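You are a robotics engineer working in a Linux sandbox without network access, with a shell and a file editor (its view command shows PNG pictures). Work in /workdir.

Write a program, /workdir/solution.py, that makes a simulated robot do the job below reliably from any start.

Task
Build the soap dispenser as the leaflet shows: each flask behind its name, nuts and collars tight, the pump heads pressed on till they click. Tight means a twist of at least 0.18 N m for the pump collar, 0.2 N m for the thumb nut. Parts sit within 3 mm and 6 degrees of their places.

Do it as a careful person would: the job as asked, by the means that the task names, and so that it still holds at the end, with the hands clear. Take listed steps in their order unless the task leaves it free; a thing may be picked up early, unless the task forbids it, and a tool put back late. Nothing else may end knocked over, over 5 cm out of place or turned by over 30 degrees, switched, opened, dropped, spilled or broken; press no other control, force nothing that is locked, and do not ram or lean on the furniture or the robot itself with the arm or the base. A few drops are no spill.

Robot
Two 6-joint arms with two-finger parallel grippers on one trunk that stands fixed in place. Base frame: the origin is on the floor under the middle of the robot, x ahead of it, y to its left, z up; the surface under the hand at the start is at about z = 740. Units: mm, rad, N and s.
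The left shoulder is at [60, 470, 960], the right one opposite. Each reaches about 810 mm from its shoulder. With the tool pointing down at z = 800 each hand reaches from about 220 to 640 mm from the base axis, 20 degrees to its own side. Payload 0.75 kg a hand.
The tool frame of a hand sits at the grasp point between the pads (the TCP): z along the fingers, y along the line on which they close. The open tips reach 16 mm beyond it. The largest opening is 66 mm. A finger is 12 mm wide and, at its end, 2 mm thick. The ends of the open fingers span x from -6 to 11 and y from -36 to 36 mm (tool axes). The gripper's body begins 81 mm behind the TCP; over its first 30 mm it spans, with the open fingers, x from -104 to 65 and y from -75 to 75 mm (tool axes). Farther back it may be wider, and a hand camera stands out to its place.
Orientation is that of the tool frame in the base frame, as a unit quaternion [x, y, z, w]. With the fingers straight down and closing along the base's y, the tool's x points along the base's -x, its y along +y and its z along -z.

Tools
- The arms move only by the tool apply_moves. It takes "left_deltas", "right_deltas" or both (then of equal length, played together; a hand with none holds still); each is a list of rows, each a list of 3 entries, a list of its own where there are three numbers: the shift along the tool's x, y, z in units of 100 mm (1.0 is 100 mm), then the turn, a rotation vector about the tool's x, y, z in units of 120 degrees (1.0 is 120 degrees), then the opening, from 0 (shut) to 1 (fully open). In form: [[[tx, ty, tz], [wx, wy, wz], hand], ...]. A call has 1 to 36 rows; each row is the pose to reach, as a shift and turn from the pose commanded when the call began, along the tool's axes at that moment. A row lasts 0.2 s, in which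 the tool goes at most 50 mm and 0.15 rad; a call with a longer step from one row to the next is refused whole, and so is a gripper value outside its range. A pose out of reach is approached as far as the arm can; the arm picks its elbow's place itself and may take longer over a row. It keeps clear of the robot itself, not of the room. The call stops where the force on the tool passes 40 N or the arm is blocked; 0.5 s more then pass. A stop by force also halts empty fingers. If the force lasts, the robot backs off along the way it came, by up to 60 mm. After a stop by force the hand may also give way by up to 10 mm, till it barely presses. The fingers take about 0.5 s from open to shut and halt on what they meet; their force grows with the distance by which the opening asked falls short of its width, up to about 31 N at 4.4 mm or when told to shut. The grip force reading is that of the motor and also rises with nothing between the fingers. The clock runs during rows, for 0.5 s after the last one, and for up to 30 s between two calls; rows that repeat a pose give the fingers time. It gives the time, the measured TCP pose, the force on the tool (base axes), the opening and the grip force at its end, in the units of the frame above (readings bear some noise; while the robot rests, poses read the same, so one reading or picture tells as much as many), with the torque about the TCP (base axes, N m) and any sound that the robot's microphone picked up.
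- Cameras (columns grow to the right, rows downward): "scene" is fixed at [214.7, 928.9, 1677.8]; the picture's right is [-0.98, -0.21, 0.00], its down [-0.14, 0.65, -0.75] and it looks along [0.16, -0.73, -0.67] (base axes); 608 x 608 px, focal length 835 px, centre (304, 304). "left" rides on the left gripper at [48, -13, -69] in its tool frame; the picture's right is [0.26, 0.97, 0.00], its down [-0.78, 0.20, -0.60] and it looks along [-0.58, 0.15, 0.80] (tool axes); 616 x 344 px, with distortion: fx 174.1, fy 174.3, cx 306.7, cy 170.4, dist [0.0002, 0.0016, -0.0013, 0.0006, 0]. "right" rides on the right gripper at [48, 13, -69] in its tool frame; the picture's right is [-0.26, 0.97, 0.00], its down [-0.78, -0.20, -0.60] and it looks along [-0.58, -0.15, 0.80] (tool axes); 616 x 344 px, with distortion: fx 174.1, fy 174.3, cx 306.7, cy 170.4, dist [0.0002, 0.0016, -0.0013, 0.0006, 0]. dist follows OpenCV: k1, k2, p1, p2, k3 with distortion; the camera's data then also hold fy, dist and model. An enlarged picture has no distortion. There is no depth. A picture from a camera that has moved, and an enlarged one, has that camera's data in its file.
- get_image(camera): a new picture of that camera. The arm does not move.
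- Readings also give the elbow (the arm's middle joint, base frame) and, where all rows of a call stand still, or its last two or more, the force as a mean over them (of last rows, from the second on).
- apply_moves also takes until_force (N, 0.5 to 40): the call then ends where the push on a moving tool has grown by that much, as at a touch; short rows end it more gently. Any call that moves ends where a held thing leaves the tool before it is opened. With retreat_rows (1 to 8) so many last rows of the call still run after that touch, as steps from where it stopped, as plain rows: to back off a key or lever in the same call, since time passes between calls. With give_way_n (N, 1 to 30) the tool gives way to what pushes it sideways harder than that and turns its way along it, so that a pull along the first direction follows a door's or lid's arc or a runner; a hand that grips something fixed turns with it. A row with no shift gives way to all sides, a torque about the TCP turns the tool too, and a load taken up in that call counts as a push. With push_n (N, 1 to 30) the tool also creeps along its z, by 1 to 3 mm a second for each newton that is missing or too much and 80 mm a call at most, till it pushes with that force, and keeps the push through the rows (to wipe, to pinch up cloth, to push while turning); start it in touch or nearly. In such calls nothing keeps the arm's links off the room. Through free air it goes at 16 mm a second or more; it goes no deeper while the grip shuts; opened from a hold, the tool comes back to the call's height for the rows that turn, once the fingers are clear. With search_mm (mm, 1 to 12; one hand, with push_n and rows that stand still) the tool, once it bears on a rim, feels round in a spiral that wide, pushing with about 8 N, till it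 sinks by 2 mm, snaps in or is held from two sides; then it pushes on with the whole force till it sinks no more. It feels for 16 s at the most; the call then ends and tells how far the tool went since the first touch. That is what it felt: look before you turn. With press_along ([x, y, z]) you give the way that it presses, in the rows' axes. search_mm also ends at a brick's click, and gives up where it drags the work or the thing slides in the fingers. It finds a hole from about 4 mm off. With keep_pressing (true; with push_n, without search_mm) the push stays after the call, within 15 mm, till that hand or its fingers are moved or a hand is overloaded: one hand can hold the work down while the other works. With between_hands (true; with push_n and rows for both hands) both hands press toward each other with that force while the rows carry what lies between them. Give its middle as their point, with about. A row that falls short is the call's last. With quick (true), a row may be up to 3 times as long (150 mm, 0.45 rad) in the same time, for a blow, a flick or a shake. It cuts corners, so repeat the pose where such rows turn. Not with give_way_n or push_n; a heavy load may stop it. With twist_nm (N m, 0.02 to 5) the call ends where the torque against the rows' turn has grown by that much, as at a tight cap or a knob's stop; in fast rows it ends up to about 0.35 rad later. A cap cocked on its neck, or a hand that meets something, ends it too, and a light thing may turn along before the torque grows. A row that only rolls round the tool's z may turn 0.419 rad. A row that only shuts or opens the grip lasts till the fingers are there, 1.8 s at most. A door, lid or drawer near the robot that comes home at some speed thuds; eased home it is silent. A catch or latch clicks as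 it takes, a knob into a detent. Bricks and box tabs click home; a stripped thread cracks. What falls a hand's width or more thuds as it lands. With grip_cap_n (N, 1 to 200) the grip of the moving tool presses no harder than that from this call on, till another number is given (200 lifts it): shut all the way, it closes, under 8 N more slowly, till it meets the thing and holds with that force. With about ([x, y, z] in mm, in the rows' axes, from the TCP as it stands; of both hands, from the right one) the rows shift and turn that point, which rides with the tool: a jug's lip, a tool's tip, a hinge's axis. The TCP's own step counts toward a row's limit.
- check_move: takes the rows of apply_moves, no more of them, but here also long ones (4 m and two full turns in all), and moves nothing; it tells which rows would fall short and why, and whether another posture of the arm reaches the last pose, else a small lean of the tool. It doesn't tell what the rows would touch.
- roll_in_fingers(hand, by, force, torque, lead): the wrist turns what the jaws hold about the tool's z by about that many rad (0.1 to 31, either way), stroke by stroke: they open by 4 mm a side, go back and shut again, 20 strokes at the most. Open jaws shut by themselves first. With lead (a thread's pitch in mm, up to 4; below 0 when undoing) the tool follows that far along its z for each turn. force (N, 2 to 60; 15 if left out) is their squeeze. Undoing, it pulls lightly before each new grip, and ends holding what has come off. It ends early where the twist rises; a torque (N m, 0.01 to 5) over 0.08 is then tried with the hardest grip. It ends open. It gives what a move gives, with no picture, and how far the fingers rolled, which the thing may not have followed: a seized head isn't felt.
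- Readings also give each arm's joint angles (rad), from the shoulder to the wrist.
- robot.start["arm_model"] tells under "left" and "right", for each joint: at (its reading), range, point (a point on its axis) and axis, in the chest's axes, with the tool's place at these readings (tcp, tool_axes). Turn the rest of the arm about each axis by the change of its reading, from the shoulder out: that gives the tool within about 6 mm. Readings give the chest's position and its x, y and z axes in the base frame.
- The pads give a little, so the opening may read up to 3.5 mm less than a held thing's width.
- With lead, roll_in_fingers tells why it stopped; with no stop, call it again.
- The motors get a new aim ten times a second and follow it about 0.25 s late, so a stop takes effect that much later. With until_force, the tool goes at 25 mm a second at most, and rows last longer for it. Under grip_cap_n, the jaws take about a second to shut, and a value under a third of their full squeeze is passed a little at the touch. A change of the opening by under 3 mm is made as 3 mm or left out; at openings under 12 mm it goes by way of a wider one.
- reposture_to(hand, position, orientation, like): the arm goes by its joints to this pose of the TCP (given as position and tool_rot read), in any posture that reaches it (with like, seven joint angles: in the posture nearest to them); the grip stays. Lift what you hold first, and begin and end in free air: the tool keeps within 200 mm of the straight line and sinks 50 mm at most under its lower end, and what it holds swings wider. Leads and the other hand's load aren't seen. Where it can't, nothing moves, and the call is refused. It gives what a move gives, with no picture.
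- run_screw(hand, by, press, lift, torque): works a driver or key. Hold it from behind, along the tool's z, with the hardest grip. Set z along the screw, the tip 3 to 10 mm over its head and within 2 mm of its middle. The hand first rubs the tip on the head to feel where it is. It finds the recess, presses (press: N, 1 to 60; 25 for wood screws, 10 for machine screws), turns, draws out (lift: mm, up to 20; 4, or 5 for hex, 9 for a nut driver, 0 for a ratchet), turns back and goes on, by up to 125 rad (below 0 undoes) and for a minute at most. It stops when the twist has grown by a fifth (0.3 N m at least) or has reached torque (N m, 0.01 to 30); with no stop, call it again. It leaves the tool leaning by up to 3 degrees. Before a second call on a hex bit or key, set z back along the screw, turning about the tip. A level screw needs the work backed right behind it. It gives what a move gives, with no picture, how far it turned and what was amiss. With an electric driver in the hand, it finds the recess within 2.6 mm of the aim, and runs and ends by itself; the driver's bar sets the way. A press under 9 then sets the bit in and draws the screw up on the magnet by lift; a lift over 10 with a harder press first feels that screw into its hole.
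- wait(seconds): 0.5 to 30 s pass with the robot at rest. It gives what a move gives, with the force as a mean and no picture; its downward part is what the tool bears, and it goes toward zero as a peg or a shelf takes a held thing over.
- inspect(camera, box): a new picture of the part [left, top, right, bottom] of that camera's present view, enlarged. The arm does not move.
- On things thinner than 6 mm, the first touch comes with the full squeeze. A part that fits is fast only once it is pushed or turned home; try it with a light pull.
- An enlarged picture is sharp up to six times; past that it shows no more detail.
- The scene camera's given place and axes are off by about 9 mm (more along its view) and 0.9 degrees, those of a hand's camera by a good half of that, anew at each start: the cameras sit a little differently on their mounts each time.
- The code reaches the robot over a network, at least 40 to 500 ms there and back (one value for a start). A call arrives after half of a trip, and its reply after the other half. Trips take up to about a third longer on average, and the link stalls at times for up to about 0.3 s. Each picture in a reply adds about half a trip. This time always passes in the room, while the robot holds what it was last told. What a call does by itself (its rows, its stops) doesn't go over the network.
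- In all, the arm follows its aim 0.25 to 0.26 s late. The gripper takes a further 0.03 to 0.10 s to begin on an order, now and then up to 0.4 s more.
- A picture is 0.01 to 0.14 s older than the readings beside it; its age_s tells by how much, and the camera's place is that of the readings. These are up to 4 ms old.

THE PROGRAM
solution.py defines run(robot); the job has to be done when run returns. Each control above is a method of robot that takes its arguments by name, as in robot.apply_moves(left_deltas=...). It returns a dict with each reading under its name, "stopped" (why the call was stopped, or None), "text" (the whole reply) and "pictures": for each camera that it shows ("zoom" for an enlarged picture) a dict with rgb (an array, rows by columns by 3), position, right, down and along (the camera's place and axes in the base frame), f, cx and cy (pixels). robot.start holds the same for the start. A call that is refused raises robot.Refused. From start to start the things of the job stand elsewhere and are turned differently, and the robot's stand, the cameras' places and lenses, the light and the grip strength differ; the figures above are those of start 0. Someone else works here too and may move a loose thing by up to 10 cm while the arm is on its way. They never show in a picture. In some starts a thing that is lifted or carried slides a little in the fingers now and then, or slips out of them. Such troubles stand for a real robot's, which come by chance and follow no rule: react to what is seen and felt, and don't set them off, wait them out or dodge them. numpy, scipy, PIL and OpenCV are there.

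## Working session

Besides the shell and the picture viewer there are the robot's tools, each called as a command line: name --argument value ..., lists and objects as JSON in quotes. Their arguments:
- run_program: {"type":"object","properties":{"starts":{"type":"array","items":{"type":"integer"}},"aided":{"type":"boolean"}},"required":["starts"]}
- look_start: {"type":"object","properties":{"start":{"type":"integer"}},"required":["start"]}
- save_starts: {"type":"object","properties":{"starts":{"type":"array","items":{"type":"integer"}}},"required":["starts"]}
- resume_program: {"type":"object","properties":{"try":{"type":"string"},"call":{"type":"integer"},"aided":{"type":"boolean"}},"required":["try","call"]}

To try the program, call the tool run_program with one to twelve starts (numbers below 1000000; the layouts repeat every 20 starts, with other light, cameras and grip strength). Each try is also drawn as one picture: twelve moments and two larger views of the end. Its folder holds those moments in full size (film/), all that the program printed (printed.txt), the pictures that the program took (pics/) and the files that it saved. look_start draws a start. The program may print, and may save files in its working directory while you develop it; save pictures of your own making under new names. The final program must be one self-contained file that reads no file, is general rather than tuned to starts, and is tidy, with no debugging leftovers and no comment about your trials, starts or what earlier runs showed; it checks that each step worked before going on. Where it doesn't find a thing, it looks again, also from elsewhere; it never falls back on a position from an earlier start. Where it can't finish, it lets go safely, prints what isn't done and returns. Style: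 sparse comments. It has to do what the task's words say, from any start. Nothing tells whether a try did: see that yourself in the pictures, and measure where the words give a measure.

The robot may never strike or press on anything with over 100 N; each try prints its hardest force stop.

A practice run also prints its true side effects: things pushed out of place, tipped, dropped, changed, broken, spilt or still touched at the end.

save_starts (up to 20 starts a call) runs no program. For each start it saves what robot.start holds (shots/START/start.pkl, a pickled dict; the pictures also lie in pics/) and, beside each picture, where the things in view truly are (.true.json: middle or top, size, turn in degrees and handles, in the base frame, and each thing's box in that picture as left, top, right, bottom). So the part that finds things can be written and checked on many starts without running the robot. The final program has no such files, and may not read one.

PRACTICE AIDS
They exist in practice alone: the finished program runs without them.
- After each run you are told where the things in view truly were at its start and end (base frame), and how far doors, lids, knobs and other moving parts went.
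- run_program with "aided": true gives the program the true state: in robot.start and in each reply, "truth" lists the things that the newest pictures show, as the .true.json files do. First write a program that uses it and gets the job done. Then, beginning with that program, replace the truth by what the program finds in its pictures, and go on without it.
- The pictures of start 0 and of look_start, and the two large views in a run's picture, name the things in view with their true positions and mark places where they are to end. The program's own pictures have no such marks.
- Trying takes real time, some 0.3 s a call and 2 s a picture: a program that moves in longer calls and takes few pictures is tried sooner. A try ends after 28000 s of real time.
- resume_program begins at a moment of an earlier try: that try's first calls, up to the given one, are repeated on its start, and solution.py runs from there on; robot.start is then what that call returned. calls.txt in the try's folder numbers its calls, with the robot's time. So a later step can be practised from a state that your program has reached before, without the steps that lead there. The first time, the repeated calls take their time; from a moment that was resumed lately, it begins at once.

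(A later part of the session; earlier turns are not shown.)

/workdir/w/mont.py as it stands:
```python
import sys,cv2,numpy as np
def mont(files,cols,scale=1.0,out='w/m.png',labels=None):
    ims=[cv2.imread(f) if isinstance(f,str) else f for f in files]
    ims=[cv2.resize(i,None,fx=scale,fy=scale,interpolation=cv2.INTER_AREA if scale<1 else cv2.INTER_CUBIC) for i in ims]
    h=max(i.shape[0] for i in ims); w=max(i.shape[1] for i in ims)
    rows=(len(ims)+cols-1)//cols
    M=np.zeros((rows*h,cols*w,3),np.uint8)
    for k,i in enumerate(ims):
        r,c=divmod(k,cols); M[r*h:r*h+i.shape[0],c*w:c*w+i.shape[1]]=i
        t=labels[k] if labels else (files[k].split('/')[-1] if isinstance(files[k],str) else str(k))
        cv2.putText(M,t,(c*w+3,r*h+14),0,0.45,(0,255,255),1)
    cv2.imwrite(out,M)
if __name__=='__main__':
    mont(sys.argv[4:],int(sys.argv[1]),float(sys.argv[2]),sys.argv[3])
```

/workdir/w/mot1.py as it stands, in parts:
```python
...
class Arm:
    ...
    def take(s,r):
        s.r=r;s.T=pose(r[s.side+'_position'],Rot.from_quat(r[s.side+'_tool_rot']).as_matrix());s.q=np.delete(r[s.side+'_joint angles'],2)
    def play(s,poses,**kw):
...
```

View /workdir/w/m.png

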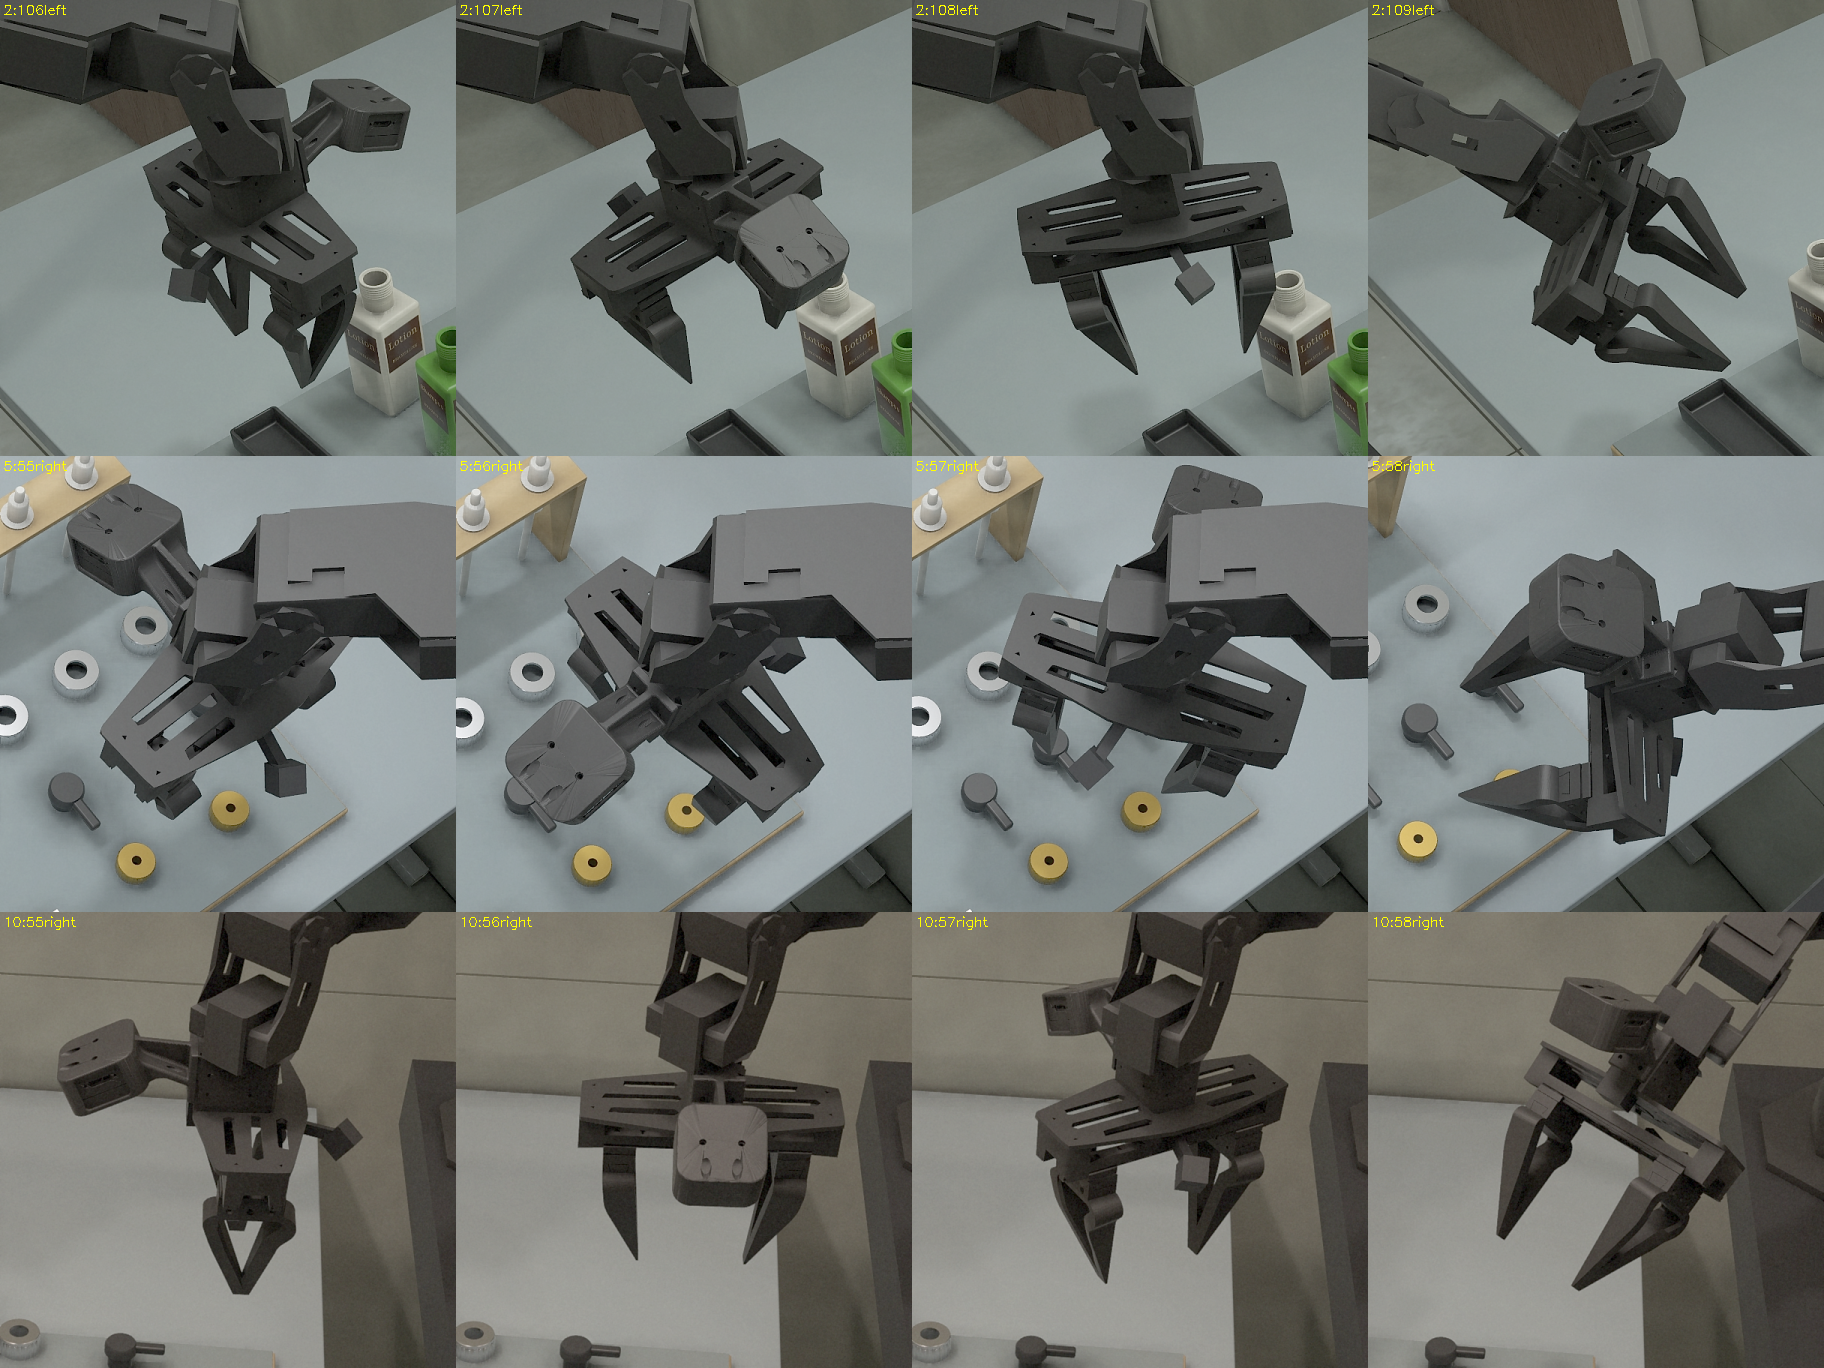

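View /workdir/w/m2.png

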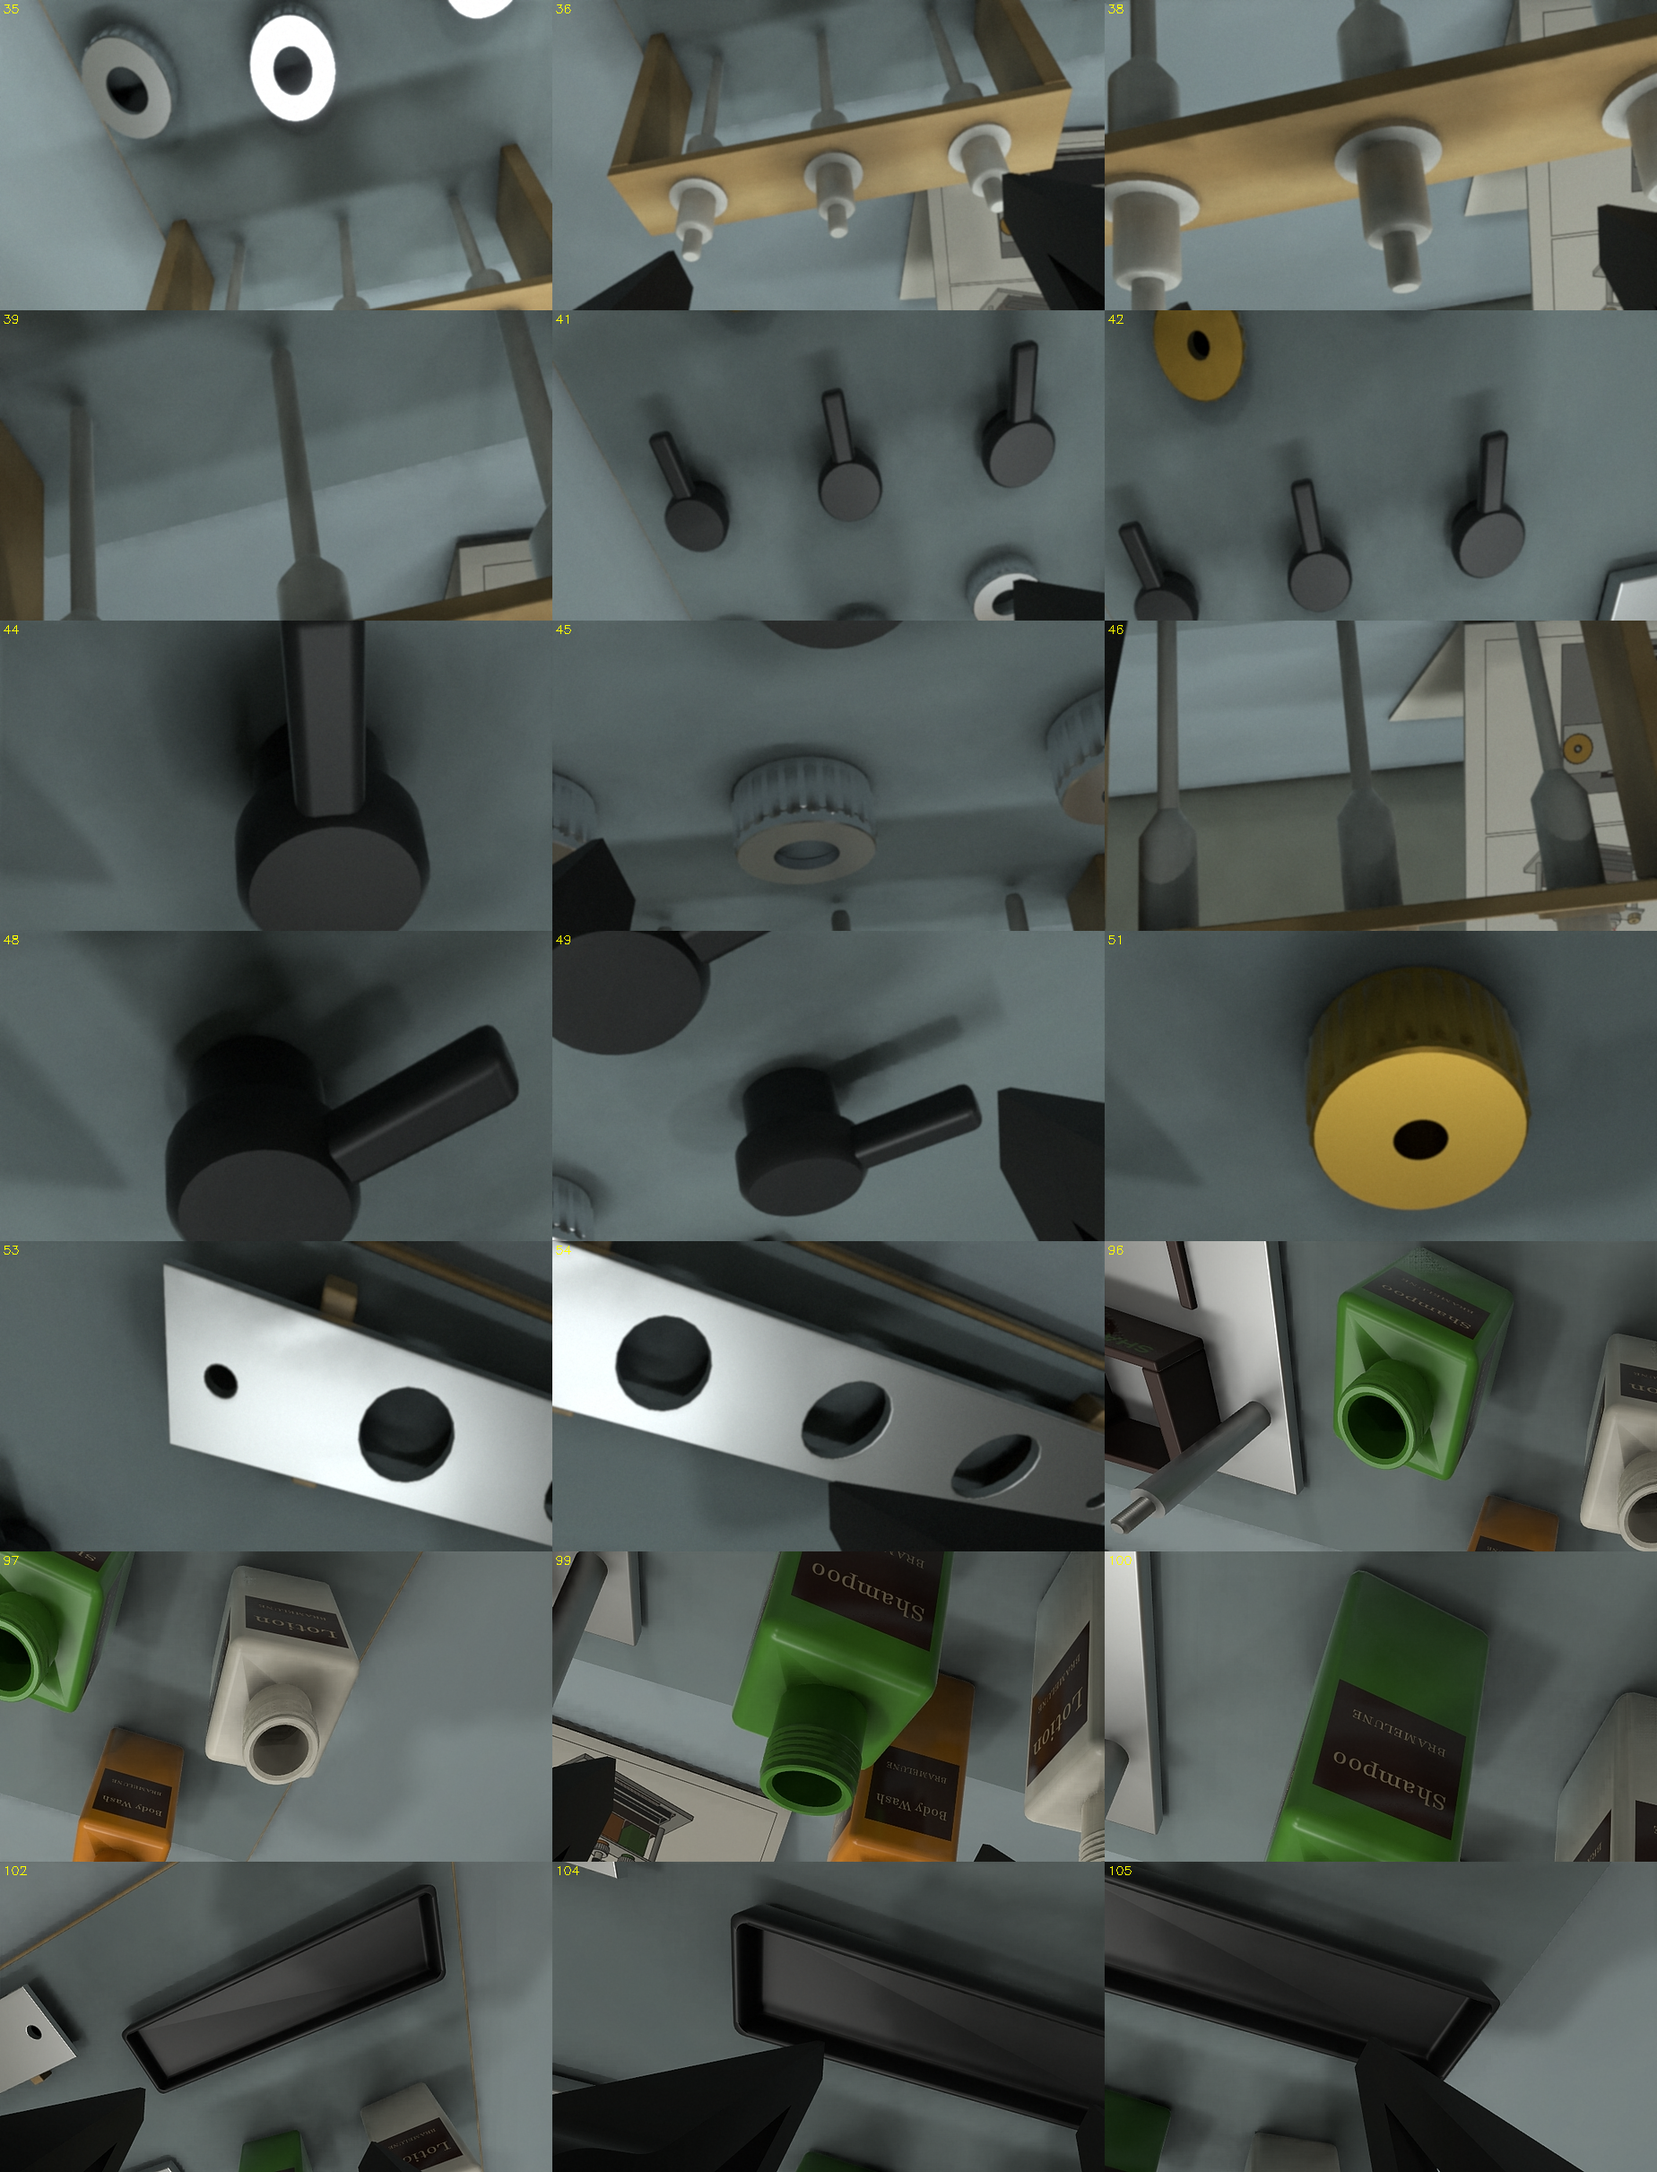

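```bash
cd /workdir; mkdir -p src; cat > src/10_geom.py <<'E'
import cv2
import numpy as np
from scipy.spatial.transform import Rotation

rad, deg, norm, inv = np.radians, np.degrees, np.linalg.norm, np.linalg.inv
UP = np.array([0.0, 0.0, 1.0])


def rot(v):
    return cv2.Rodrigues(np.asarray(v, float))[0]


def rotvec(R):
    return Rotation.from_matrix(R).as_rotvec()


def rot_y(a):
    c, s = np.cos(a), np.sin(a)
    return np.array([[c, 0, s], [0, 1, 0], [-s, 0, c]])


def rot_z(a):
    c, s = np.cos(a), np.sin(a)
    return np.array([[c, -s, 0], [s, c, 0], [0, 0, 1]])


def pose(p=(0, 0, 0), R=np.eye(3)):
    T = np.eye(4)
    T[:3, :3], T[:3, 3] = R, p
    return T


def upright(x, y, z, yaw=0.0):
    return pose((x, y, z), rot_z(yaw))


def shifted(T, d):
    return pose(T[:3, 3] + d, T[:3, :3])


def apply(T, P):
    return np.asarray(P, float) @ T[:3, :3].T + T[:3, 3]


def twist(x):
    return pose(x[:3], rot(x[3:]))


def untwist(T):
    return np.r_[T[:3, 3], rotvec(T[:3, :3])]


def blend(A, B, s):
    turn = rot(s * rotvec(B[:3, :3] @ A[:3, :3].T))
    return pose(A[:3, 3] + s * (B[:3, 3] - A[:3, 3]), turn @ A[:3, :3])


def yaw_of(T):
    return np.arctan2(T[1, 0] - T[0, 1], T[0, 0] + T[1, 1])


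def lean_of(T):
    return np.arccos(np.clip(T[2, 2], -1, 1))


def wrap(a, period=2 * np.pi):
    return (a + period / 2) % period - period / 2


class Shape:
    """A rigid thing: convex solids that hide and collide, and the edges that a camera sees."""

    def __init__(self, step):
        self.step = step
        self.solids, self.balls, self.marks, self.cones = [], [], [], []

    def spread(self, length):
        n = max(2, int(length / self.step + 0.37))
        return (np.arange(n) + 0.5) / n

    def line(self, a, b):
        a, b = np.asarray(a, float), np.asarray(b, float)
        s = self.spread(norm(b - a))[:, None]
        self.marks.append((a + s * (b - a), np.tile((b - a) / len(s), (len(s), 1))))

    def frame(self, x0, x1, y0, y1, z, cut=0.0):
        for x in (x0, x1):
            self.line((x, y0 + cut, z), (x, y1 - cut, z))
        for y in (y0, y1):
            self.line((x0 + cut, y, z), (x1 - cut, y, z))

    def ring(self, r, z, x=0.0, y=0.0):
        a = 2 * np.pi * self.spread(max(2 * np.pi * r, 16 * self.step))
        c, s = r * np.cos(a), r * np.sin(a)
        self.marks.append((np.c_[x + c, y + s, z + 0 * a], np.c_[-s, c, 0 * a] * 2 * np.pi / len(a)))

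    def solid(self, planes, corners):
        planes, corners = np.asarray(planes, float), np.asarray(corners, float)
        middle = (corners.min(0) + corners.max(0)) / 2
        self.solids.append(planes / norm(planes[:, :3], axis=1)[:, None])
        self.balls.append(np.r_[middle, norm(corners - middle, axis=1).max()])

    def block(self, x0, x1, y0, y1, z0, z1):
        self.solid([(-1, 0, 0, -x0), (1, 0, 0, x1), (0, -1, 0, -y0), (0, 1, 0, y1),
                    (0, 0, -1, -z0), (0, 0, 1, z1)], [(x0, y0, z0), (x1, y1, z1)])

    def box(self, x0, x1, y0, y1, z0, z1, solid=True):
        if solid:
            self.block(x0, x1, y0, y1, z0, z1)
        self.frame(x0, x1, y0, y1, z0)
        self.frame(x0, x1, y0, y1, z1)
        if z1 - z0 > 9:
            for x in (x0, x1):
                for y in (y0, y1):
                    self.line((x, y, z0), (x, y, z1))

    def cone(self, r0, z0, r1, z1, x=0.0, y=0.0, solid=True, outline=True):
        if outline:
            self.cones.append((r0, z0, r1, z1, x, y, self.spread(z1 - z0)))
        if solid:
            k = (r1 - r0) / (z1 - z0)
            a = np.arange(16) * np.pi / 8
            c, s = np.cos(a), np.sin(a)
            sides = np.c_[c, s, 0 * a - k, 0.985 * r0 - k * z0 + c * x + s * y]
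            r = max(r0, r1)
            self.solid(np.r_[sides, [(0, 0, -1, -z0), (0, 0, 1, z1)]], [(x - r, y - r, z0), (x + r, y + r, z1)])

    def edges(self, eye):
        """Edge points, the step along the edge at each, and each point's number on its edge."""
        marks = list(self.marks)
        for r0, z0, r1, z1, x, y, s in self.cones:
            at_eye = r0 + (r1 - r0) * (eye[2] - z0) / (z1 - z0)
            cos = at_eye / max(np.hypot(eye[0] - x, eye[1] - y), 1e-6)
            for side in (-1, 1):
                a = np.arctan2(eye[1] - y, eye[0] - x) + side * np.arccos(np.clip(cos, -1, 1))
                p0 = np.array([x + r0 * np.cos(a), y + r0 * np.sin(a), z0])
                d = np.array([x + r1 * np.cos(a), y + r1 * np.sin(a), z1]) - p0
                marks.append((p0 + s[:, None] * d, np.tile(d / len(s) * (abs(cos) < 0.95), (len(s), 1))))
        return (np.concatenate([m[0] for m in marks]), np.concatenate([m[1] for m in marks]),
                np.concatenate([np.arange(len(m[0])) for m in marks]))

    def hides(self, eye, P, grow=-0.25):
        hidden = np.zeros(len(P), bool)
        D = P - eye
        length = np.einsum('ij,ij->i', D, D)
        for planes, ball in zip(self.solids, self.balls):
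            t = np.clip(D @ (ball[:3] - eye) / length, 0, 1)
            off = t[:, None] * D + eye - ball[:3]
            near = np.flatnonzero((np.einsum('ij,ij->i', off, off) < (ball[3] + grow + 1) ** 2) & ~hidden)
            if not len(near):
                continue
            slope = D[near] @ planes[:, :3].T
            slope[np.abs(slope) < 1e-9] = 1e-9
            t = (planes[:, 3] + grow - planes[:, :3] @ eye) / slope
            enter = np.where(slope < 0, t, 0).max(1)
            hidden[near] = np.maximum(enter, 0) < np.minimum(np.where(slope > 0, t, 1).min(1), 1)
        return hidden

    def gap(self, P, reach=30.0):
        """Distance from the points to the nearest solid, negative inside, at most reach."""
        best = reach
        middle = P.mean(0)
        size = norm(P - middle, axis=1).max()
        for planes, ball in zip(self.solids, self.balls):
            if norm(ball[:3] - middle) < ball[3] + size + best:
                best = min(best, (P @ planes[:, :3].T - planes[:, 3]).max(1).min())
        return best
E
cat > w/pshapes.py <<'E'
# parametric shapes for measuring
G=dict(px0=-92,px1=40,py=125,pz=760,rf0=-87.5,rf1=-83.5,rb0=-37.5,rb1=-33.5,rl=50,re0=87.5,re1=91.5,rex0=-81.5,rex1=-39.5,rz=764,
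 cx=27,cy=90,cz=794,kx=22.6,ky=22.6,pitch=60,sy=110,pr=6,psz=851,sr=3,stz=872,
 kx0=13,kx1=50,ky0=-333,ky1=-163,kz=860,kt=4,kl=6, bx0=-243,bx1=75,by0=-340,by1=330,
 yl=123,yw=21,yt=5,yr=14.5,ys=3.75,yp=60,ysy=110,
 nr=12,nR=12.6,nh=13,nb=3, cr=15,cR=15.7,ch=16,cb=7,
 hr0=9,hz0=10,hr1=12.5,hz1=12,hr2=12,hz2=19,hr3=10.5,hh=22,hsw=3.5,hsl=33.5,hsz0=13,hsz1=20,
 it=2.2,iz0=60,iz1=66,ib=6.5,iz2=104,ifr=11.5,iz3=105.5,iu=6.3,iz4=122,isr=3,ih=131,
 fw=22,fc=3,fz=87,fn=11.8,fnz=92,fh=114,fb=9.3,ft=11.8,lw=17,lz0=43,lz1=76,
 tl=85,tw=21,th=18,tc=3,ti=2.2,tf=2)
def make(name,g):
    g=type('g',(),g)
    if name=='base':
        s=Shape(2.0)
        s.box(g.px0,g.px1,-g.py,g.py,752,g.pz)
        s.box(g.rf0,g.rf1,-g.rl,g.rl,g.pz,g.rz);s.box(g.rb0,g.rb1,-g.rl,g.rl,g.pz,g.rz)
        s.box(g.rex0,g.rex1,g.re0,g.re1,g.pz,g.rz);s.box(g.rex0,g.rex1,-g.re1,-g.re0,g.pz,g.rz)
        s.box(-g.cx,g.cx,-g.cy,g.cy,g.pz,g.cz,solid=False)
        s.block(-g.cx,-g.kx,-g.cy,g.cy,g.pz,g.cz);s.block(g.kx,g.cx,-g.cy,g.cy,g.pz,g.cz)
        w=[-g.cy,-g.pitch-g.ky,-g.pitch+g.ky,-g.ky,g.ky,g.pitch-g.ky,g.pitch+g.ky,g.cy]
        for a,b in zip(w[::2],w[1::2]): s.block(-g.cx,g.cx,a,b,g.pz,g.cz)
        for y in (-g.pitch,0,g.pitch):
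            s.frame(-g.kx,g.kx,y-g.ky,y+g.ky,g.cz);s.frame(-g.kx,g.kx,y-g.ky,y+g.ky,g.pz)
        for y in (-g.sy,g.sy):
            s.cone(g.pr,g.pz,g.pr,g.psz,0,y);s.ring(g.pr,g.psz,0,y);s.ring(g.pr,g.pz,0,y);s.cone(g.sr,g.psz,g.sr,g.stz,0,y);s.ring(g.sr,g.stz,0,y)
    if name=='rack':
        s=Shape(2.0)
        s.box(g.kx0,g.kx1,g.ky0,g.ky1,g.kz-g.kt,g.kz)
        s.box(g.kx0,g.kx1,g.ky0,g.ky0+g.kl,752,g.kz-g.kt);s.box(g.kx0,g.kx1,g.ky1-g.kl,g.ky1,752,g.kz-g.kt)
    if name=='board':
        s=Shape(4.0); s.frame(g.bx0,g.bx1,g.by0,g.by1,752); s.block(g.bx0,g.bx1,g.by0,g.by1,740,752)
    if name=='yoke':
        s=Shape(1.5);s.box(-g.yw,g.yw,-g.yl,g.yl,0,g.yt)
        for y in (-g.yp,0,g.yp): s.ring(g.yr,g.yt,0,y)
        for y in (-g.ysy,g.ysy): s.ring(g.ys,g.yt,0,y)
    if name=='nut':
        s=Shape(.8);s.cone(g.nR,1,g.nR,g.nh-1);s.cone(g.nr,0,g.nr,g.nh,outline=False);s.ring(g.nr,g.nh);s.ring(g.nb,g.nh);s.ring(g.nR,0.5)
    if name=='collar':
        s=Shape(.8);s.cone(g.cR,1,g.cR,g.ch-2);s.cone(g.cr,0,g.cr,g.ch,outline=False);s.ring(g.cr,g.ch);s.ring(g.cb,g.ch);s.ring(g.cR,0.5)
    if name=='head':
        s=Shape(.8);s.cone(g.hr0,0,g.hr0,g.hz0);s.ring(g.hr0,0);s.cone(g.hr1,g.hz1,g.hr2,g.hz2);s.cone(g.hr2,g.hz2,g.hr3,g.hh);s.ring(g.hr3,g.hh)
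        s.cone(g.hr0,g.hz0,g.hr1,g.hz1)
        s.box(-g.hsl,-10,-g.hsw,g.hsw,g.hsz0,g.hsz1)
    if name=='insert':
        s=Shape(1);s.cone(g.it,0,g.it,g.iz0);s.cone(g.it,g.iz0,g.ib,g.iz1);s.cone(g.ib,g.iz1,g.ib,g.iz2);s.cone(g.ifr,g.iz2,g.ifr,g.iz3,outline=False);s.ring(g.ifr,g.iz2);s.ring(g.ifr,g.iz3)
        s.cone(g.iu,g.iz3,g.iu,g.iz4);s.ring(g.iu,g.iz4);s.ring(g.iu,g.iz3);s.cone(g.isr,g.iz4,g.isr,g.ih);s.ring(g.isr,g.ih)
    if name=='flask':
        s=Shape(1.5);k=g.fw-g.fc
        s.block(-g.fw,g.fw,-k,k,0,g.fz);s.block(-k,k,-g.fw,g.fw,0,g.fz)
        for x in (-k,k):
            for y in (-k,k): s.cone(g.fc,3,g.fc,g.fz-3,x,y,solid=False)
        s.frame(-g.fw+.7,g.fw-.7,-g.fw+.7,g.fw-.7,.7,3);s.frame(-g.fw+.9,g.fw-.9,-g.fw+.9,g.fw-.9,g.fz,3)
        s.cone(g.fn,g.fnz,g.fn,g.fh);s.ring(g.ft,g.fh);s.ring(g.fb,g.fh)
        for a in range(4):
            R=rot_z(a*np.pi/2);c=[R@p for p in [(g.fw,-g.lw,g.lz0),(g.fw,g.lw,g.lz0),(g.fw,g.lw,g.lz1),(g.fw,-g.lw,g.lz1)]]
            for i in range(4): s.line(c[i],c[i-1])
    if name=='tray':
        s=Shape(1.5);s.block(-g.tw,g.tw,-g.tl,g.tl,0,g.th)
        s.frame(-g.tw,g.tw,-g.tl,g.tl,g.th,g.tc);s.frame(-g.tw+g.tf*0,g.tw,-g.tl,g.tl,g.tf*.3,g.tc)
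        for x in (-1,1):
            for y in (-1,1): s.cone(g.tc,2,g.tc,g.th-1,x*(g.tw-g.tc),y*(g.tl-g.tc),solid=False)
    return s
E
cat > src/30_vision.py <<'E'


class View:
    """One undistorted picture with its edge strengths."""

    def __init__(self, picture):
        self.rgb = np.ascontiguousarray(picture['rgb'])
        self.f, self.centre = picture['f'], np.array([picture['cx'], picture['cy']]) - 0.5
        self.size = np.array(self.rgb.shape[1::-1])
        self.read = pose(picture['position'], np.c_[picture['right'], picture['down'], picture['along']])
        self.read[:3, :3] = Rotation.from_matrix(self.read[:3, :3]).as_matrix()
        tone = np.log(self.rgb.astype(np.float32) + 45)
        self.tone = cv2.GaussianBlur(tone, (0, 0), 0.7)
        self.fields = {}

    def project(self, X):
        return X[..., :2] / np.maximum(X[..., 2:], 1.0) * self.f + self.centre

    def inside(self, uv, border=3):
        return np.all((uv >= border) & (uv < self.size - 1 - border), axis=-1)

    def outline(self, X, D, number, spacing):
        """Thins edge points (camera frame) to the spacing; gives their indices, pixels and normals."""
        uv = self.project(X)
        along = self.project(X + D) - uv
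        step = norm(along, axis=1)
        stride = np.clip(np.round(spacing / np.maximum(step, 1e-3)), 1, 1000).astype(int)
        keep = np.flatnonzero((X[:, 2] > 15) & self.inside(uv) & (step > 0.02) & (number % stride == stride // 2))
        along = along[keep] / step[keep, None]
        return keep, uv[keep], np.c_[-along[:, 1], along[:, 0]]

    def crossings(self, uv, normal, reach):
        """Offsets and strengths of the edges that lie across each normal."""
        s = np.arange(-reach - 2, reach + 3, dtype=np.float32)
        profile = 0
        for side in (-1.5, 0, 1.5):
            start = uv + side * np.c_[normal[:, 1], -normal[:, 0]]
            x, y = [(start[:, k, None] + s * normal[:, k, None]).astype(np.float32) for k in (0, 1)]
            profile = profile + cv2.remap(self.tone, x, y, cv2.INTER_LINEAR, borderMode=cv2.BORDER_REPLICATE)
        slope = (profile[:, 2:] - profile[:, :-2]) / 6
        grey = slope.mean(2)
        g = np.sqrt(grey ** 2 + 2 * slope.var(2))
        a, b, c = g[:, :-2], g[:, 1:-1], g[:, 2:]
        peak = (b > a) & (b >= c) & (b > 0.011)
        offset = s[2:-2] + 0.5 * (a - c) / np.minimum(a - 2 * b + c, -1e-9) * peak
        return offset, b * peak

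    def field(self, blur):
        """Edge evidence for eight directions, spread by blur pixels."""
        if blur not in self.fields:
            gx, gy = [cv2.Sobel(self.tone, -1, *d, scale=0.125) for d in ((1, 0), (0, 1))]
            xx, yy, xy = (gx * gx).mean(2), (gy * gy).mean(2), (gx * gy).mean(2)
            angle = 0.5 * np.arctan2(2 * xy, xx - yy)
            strength = np.clip((np.sqrt(xx + yy) - 0.008) / 0.03, 0, 1)
            layers = []
            for k in range(8):
                e = strength * np.maximum(np.cos(2 * angle - k * np.pi / 4), 0) ** 4
                e = cv2.GaussianBlur(e, (0, 0), blur) - 0.8 * cv2.GaussianBlur(e, (0, 0), 3 * blur + 2)
                layers.append(np.minimum(e * max(1, 0.8 * blur), 0.6))
            self.fields[blur] = np.array(layers, np.float32)
        return self.fields[blur]


def seen_edges(shape, T, others):
    """The shape's edge points that a camera sees; T and the poses in others are in its frame."""
    eye = inv(T)[:3, 3]
    P, D, number = shape.edges(eye)
    keep = np.flatnonzero(~shape.hides(eye, P))
    for other, To, grow in others:
        to_other = inv(To)
        keep = keep[~other.hides(to_other[:3, 3], apply(to_other @ T, P[keep]), grow)]
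    return P[keep], D[keep], number[keep]


def rate(view, shape, T, others, candidates, blur, points=250):
    """How well the edges seen at T fit the picture at each of the candidate poses."""
    P, D, number = seen_edges(shape, T, others)
    keep = view.outline(apply(T, P), D @ T[:3, :3].T, number, 2.0)[0]
    if len(keep) < 6:
        return np.zeros(len(candidates))
    keep = keep[np.linspace(0, len(keep) - 1, min(points, len(keep))).astype(int)]
    P, D, field = P[keep].astype(np.float32), D[keep].astype(np.float32), view.field(blur)
    scores = []
    for k in range(0, len(candidates), 1000):
        C = candidates[k:k + 1000].astype(np.float32)
        R = C[:, :3, :3].transpose(0, 2, 1)
        X = P @ R + C[:, None, :3, 3]
        uv = view.project(X)
        along = view.project(X + D @ R) - uv
        layer = np.round(np.arctan2(along[..., 0], -along[..., 1]) * 8 / np.pi).astype(int) % 8
        ok = view.inside(uv, 1) & (X[..., 2] > 15)
        u, v = np.moveaxis(np.where(ok[..., None], uv + 0.5, 0).astype(int), 2, 0)
        scores.append((field[layer, v, u] * ok).mean(1))
    return np.concatenate(scores)


class Fit:
    """A pose in the camera's frame, with the share of edge points found and the uncertainty."""

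    def __init__(self, T, share, count, cov):
        self.T, self.share, self.count, self.cov = T, share, count, cov


def fit(views, shape, T, others, frame, sigma, reaches, prior=None):
    """Moves the shape onto the pictures' edges.

    The six degrees of freedom, with spread sigma about prior, are those of frame (camera's axes).
    reaches are the search distances in turn, in pixels of a picture with a focal length of 175.
    """
    to_frame = inv(frame)
    prior = T if prior is None else prior
    stiff = np.diag(1 / np.asarray(sigma, float) ** 2)
    for reach in reaches:
        P, D, number = seen_edges(shape, T, others)
        X, D = apply(T, P), D @ T[:3, :3].T
        sets, taken = [], np.zeros(len(P), bool)
        for view in sorted(views, key=lambda v: -v.f):
            keep, uv, normal = view.outline(X, D, number, 4.0)
            fresh = ~taken[keep]
            taken |= view.inside(view.project(X), 8)
            if fresh.any():
                wide = max(reach * view.f / 175, 1.6)
                sets.append((view, P[keep[fresh]], uv[fresh], normal[fresh], wide,
                             *view.crossings(uv[fresh], normal[fresh], int(wide + 1.5))))
        if not sets:
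            return Fit(T, 0.0, 0, inv(stiff))
        for narrow in (0.7, 0.5, 0.4, 0.33):
            H, b = stiff.copy(), -stiff @ untwist(to_frame @ T @ inv(prior) @ frame)
            found = total = 0
            for view, Pv, uv, normal, wide, offset, strength in sets:
                X = apply(T, Pv)
                scale = view.f / X[:, 2]
                miss = offset - np.einsum('ij,ij->i', view.project(X) - uv, normal)[:, None]
                floor = np.hypot(0.5, 0.12 * scale)
                spread = np.maximum(wide * narrow, floor)[:, None]
                merit = np.sqrt(np.minimum(strength, 0.1) * 10) * np.exp(-0.5 * (miss / spread) ** 2)
                best = np.arange(len(X)), merit.argmax(1)
                miss, weight = miss[best], merit[best] / (8 * floor ** 2)
                g = np.c_[normal, -np.einsum('ij,ij->i', normal, X[:, :2]) / X[:, 2]] * scale[:, None]
                g = g @ frame[:3, :3]
                J = np.c_[g, np.cross(apply(to_frame, X), g)]
                H += J.T @ (J * weight[:, None])
                b += J.T @ (weight * miss)
                found += np.sum((weight > 0) & (np.abs(miss) < 2 * floor))
                total += len(X)
            T = frame @ twist(np.linalg.solve(H, b)) @ to_frame @ T
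    return Fit(T, found / total, found, inv(H))
E
cat > w/dev.py <<'E'
import sys,pickle,time,glob,os
sys.path.insert(0,'/workdir/w')
for f in ['src/10_geom.py','src/30_vision.py','w/pshapes.py']: exec(compile(open('/workdir/'+f).read(),f,'exec'))
from mont import mont
np.set_printoptions(precision=2,suppress=True,linewidth=200)
def draw(view,items,others=(),gain=0.7,col=None):
    im=(255*(view.rgb[:,:,::-1]/255.)**gain).astype('uint8').copy()
    for k,(s,T) in enumerate(items):
        P,D,n=seen_edges(s,T,[(a,b,-.25) for a,b in items if a is not s or b is not T]+list(others))
        keep,uv,nn=view.outline(apply(T,P),D@T[:3,:3].T,n,4)
        for u,v in np.round(uv).astype(int): im[v,u]=(0,0,255);im[v,u+1]=(0,0,255)
    return im
def looks(run):
    L=[e for e in pickle.load(open(run+'/log.pkl','rb')) if e['kind']=='pic'];out=[]
    for e in L:
        if e['cam']=='scene' and e['tag']=='scene' and out and out[-1]['tag']=='scene' or e['cam']!='scene' and e['box'][2]-e['box'][0]<600: out[-1]['pics'].append(e['pic'])
        else: out.append(dict(e,pics=[e['pic']]))
    return out
def grid(*axes):
    return np.array(np.meshgrid(*axes,indexing='ij')).reshape(len(axes),-1).T
def twists(x):
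    C=np.tile(np.eye(4),(len(x),1,1));C[:,:3,3]=x[:,:3];C[:,:3,:3]=Rotation.from_rotvec(x[:,3:]).as_matrix();return C
def merge(*S):
    m=Shape(1)
    for s in S:
        m.solids+=s.solids;m.balls+=s.balls;m.marks+=s.marks;m.cones+=s.cones
    return m
def truth0(start):
    T={}
    for c in ['scene','left','right']:
        for t in __import__('json').load(open(f'/workdir/shots/{start%20}/pics/000_{c}.true.json'))['things']: T[(t['name'],tuple(t['centre']))]=t
    return list(T.values())
KIND={'locking yoke':'yoke','thumb nut':'nut','pump collar':'collar','pump head':'head','pump insert':'insert','drip tray':'tray'}
def board0(tr):
    y=[a for a in tr if a['name']=='locking yoke'][0]
    R=rot_z(rad(y['yaw']+90));return pose(np.array(y['centre'])*[1,1,0]+R@[212,0,0],R)
def parts0(tr,B):
    return [(KIND.get(t['name'],'flask'),inv(B)@upright(t['centre'][0],t['centre'][1],t['foot_top_z'][0],rad(t['yaw']+90))) for t in tr]
E
python3 - <<'E'
exec(open('w/dev.py').read())
K=looks('runs/005_start10')
F=[k for k in K if k['tag']=='fing']
ims=[]
for k in F[:4]:
    for p in k['pics']: ims.append((255*np.clip(p['rgb'][:,:,::-1]/255.*1.6,0,1)**.5).astype('uint8'))
mont(ims[:2]+ims[4:8],2,1.5,'w/m.png')
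print([(i,k['tag'],k['side'][0],len(k['pics'])) for i,k in enumerate(K)])
E
```

```text
[(0, 'scene', 'l', 6), (1, 'base', 'r', 4), (2, 'base', 'r', 4), (3, 'base', 'r', 4), (4, 'base', 'r', 4), (5, 'base', 'r', 4), (6, 'base', 'r', 4), (7, 'base', 'r', 4), (8, 'parts', 'r', 3), (9, 'rack', 'r', 3), (10, 'parts', 'r', 3), (11, 'parts', 'r', 4), (12, 'parts', 'r', 3), (13, 'parts', 'r', 2), (14, 'yoke', 'r', 3), (15, 'grip', 'r', 1), (16, 'grip', 'r', 1), (17, 'grip', 'r', 1), (18, 'grip', 'r', 1), (19, 'fing', 'r', 2), (20, 'fing', 'r', 2), (21, 'fing', 'r', 2), (22, 'fing', 'r', 2), (23, 'base', 'l', 4), (24, 'base', 'l', 4), (25, 'base', 'l', 4), (26, 'base', 'l', 4), (27, 'base', 'l', 4), (28, 'base', 'l', 4), (29, 'base', 'l', 4), (30, 'flask', 'l', 3), (31, 'flask', 'l', 3), (32, 'tray', 'l', 2), (33, 'tray', 'l', 3), (34, 'grip', 'l', 1), (35, 'grip', 'l', 1), (36, 'grip', 'l', 1), (37, 'grip', 'l', 1), (38, 'fing', 'l', 2), (39, 'fing', 'l', 2), (40, 'fing', 'l', 2), (41, 'fing', 'l', 2)]
```

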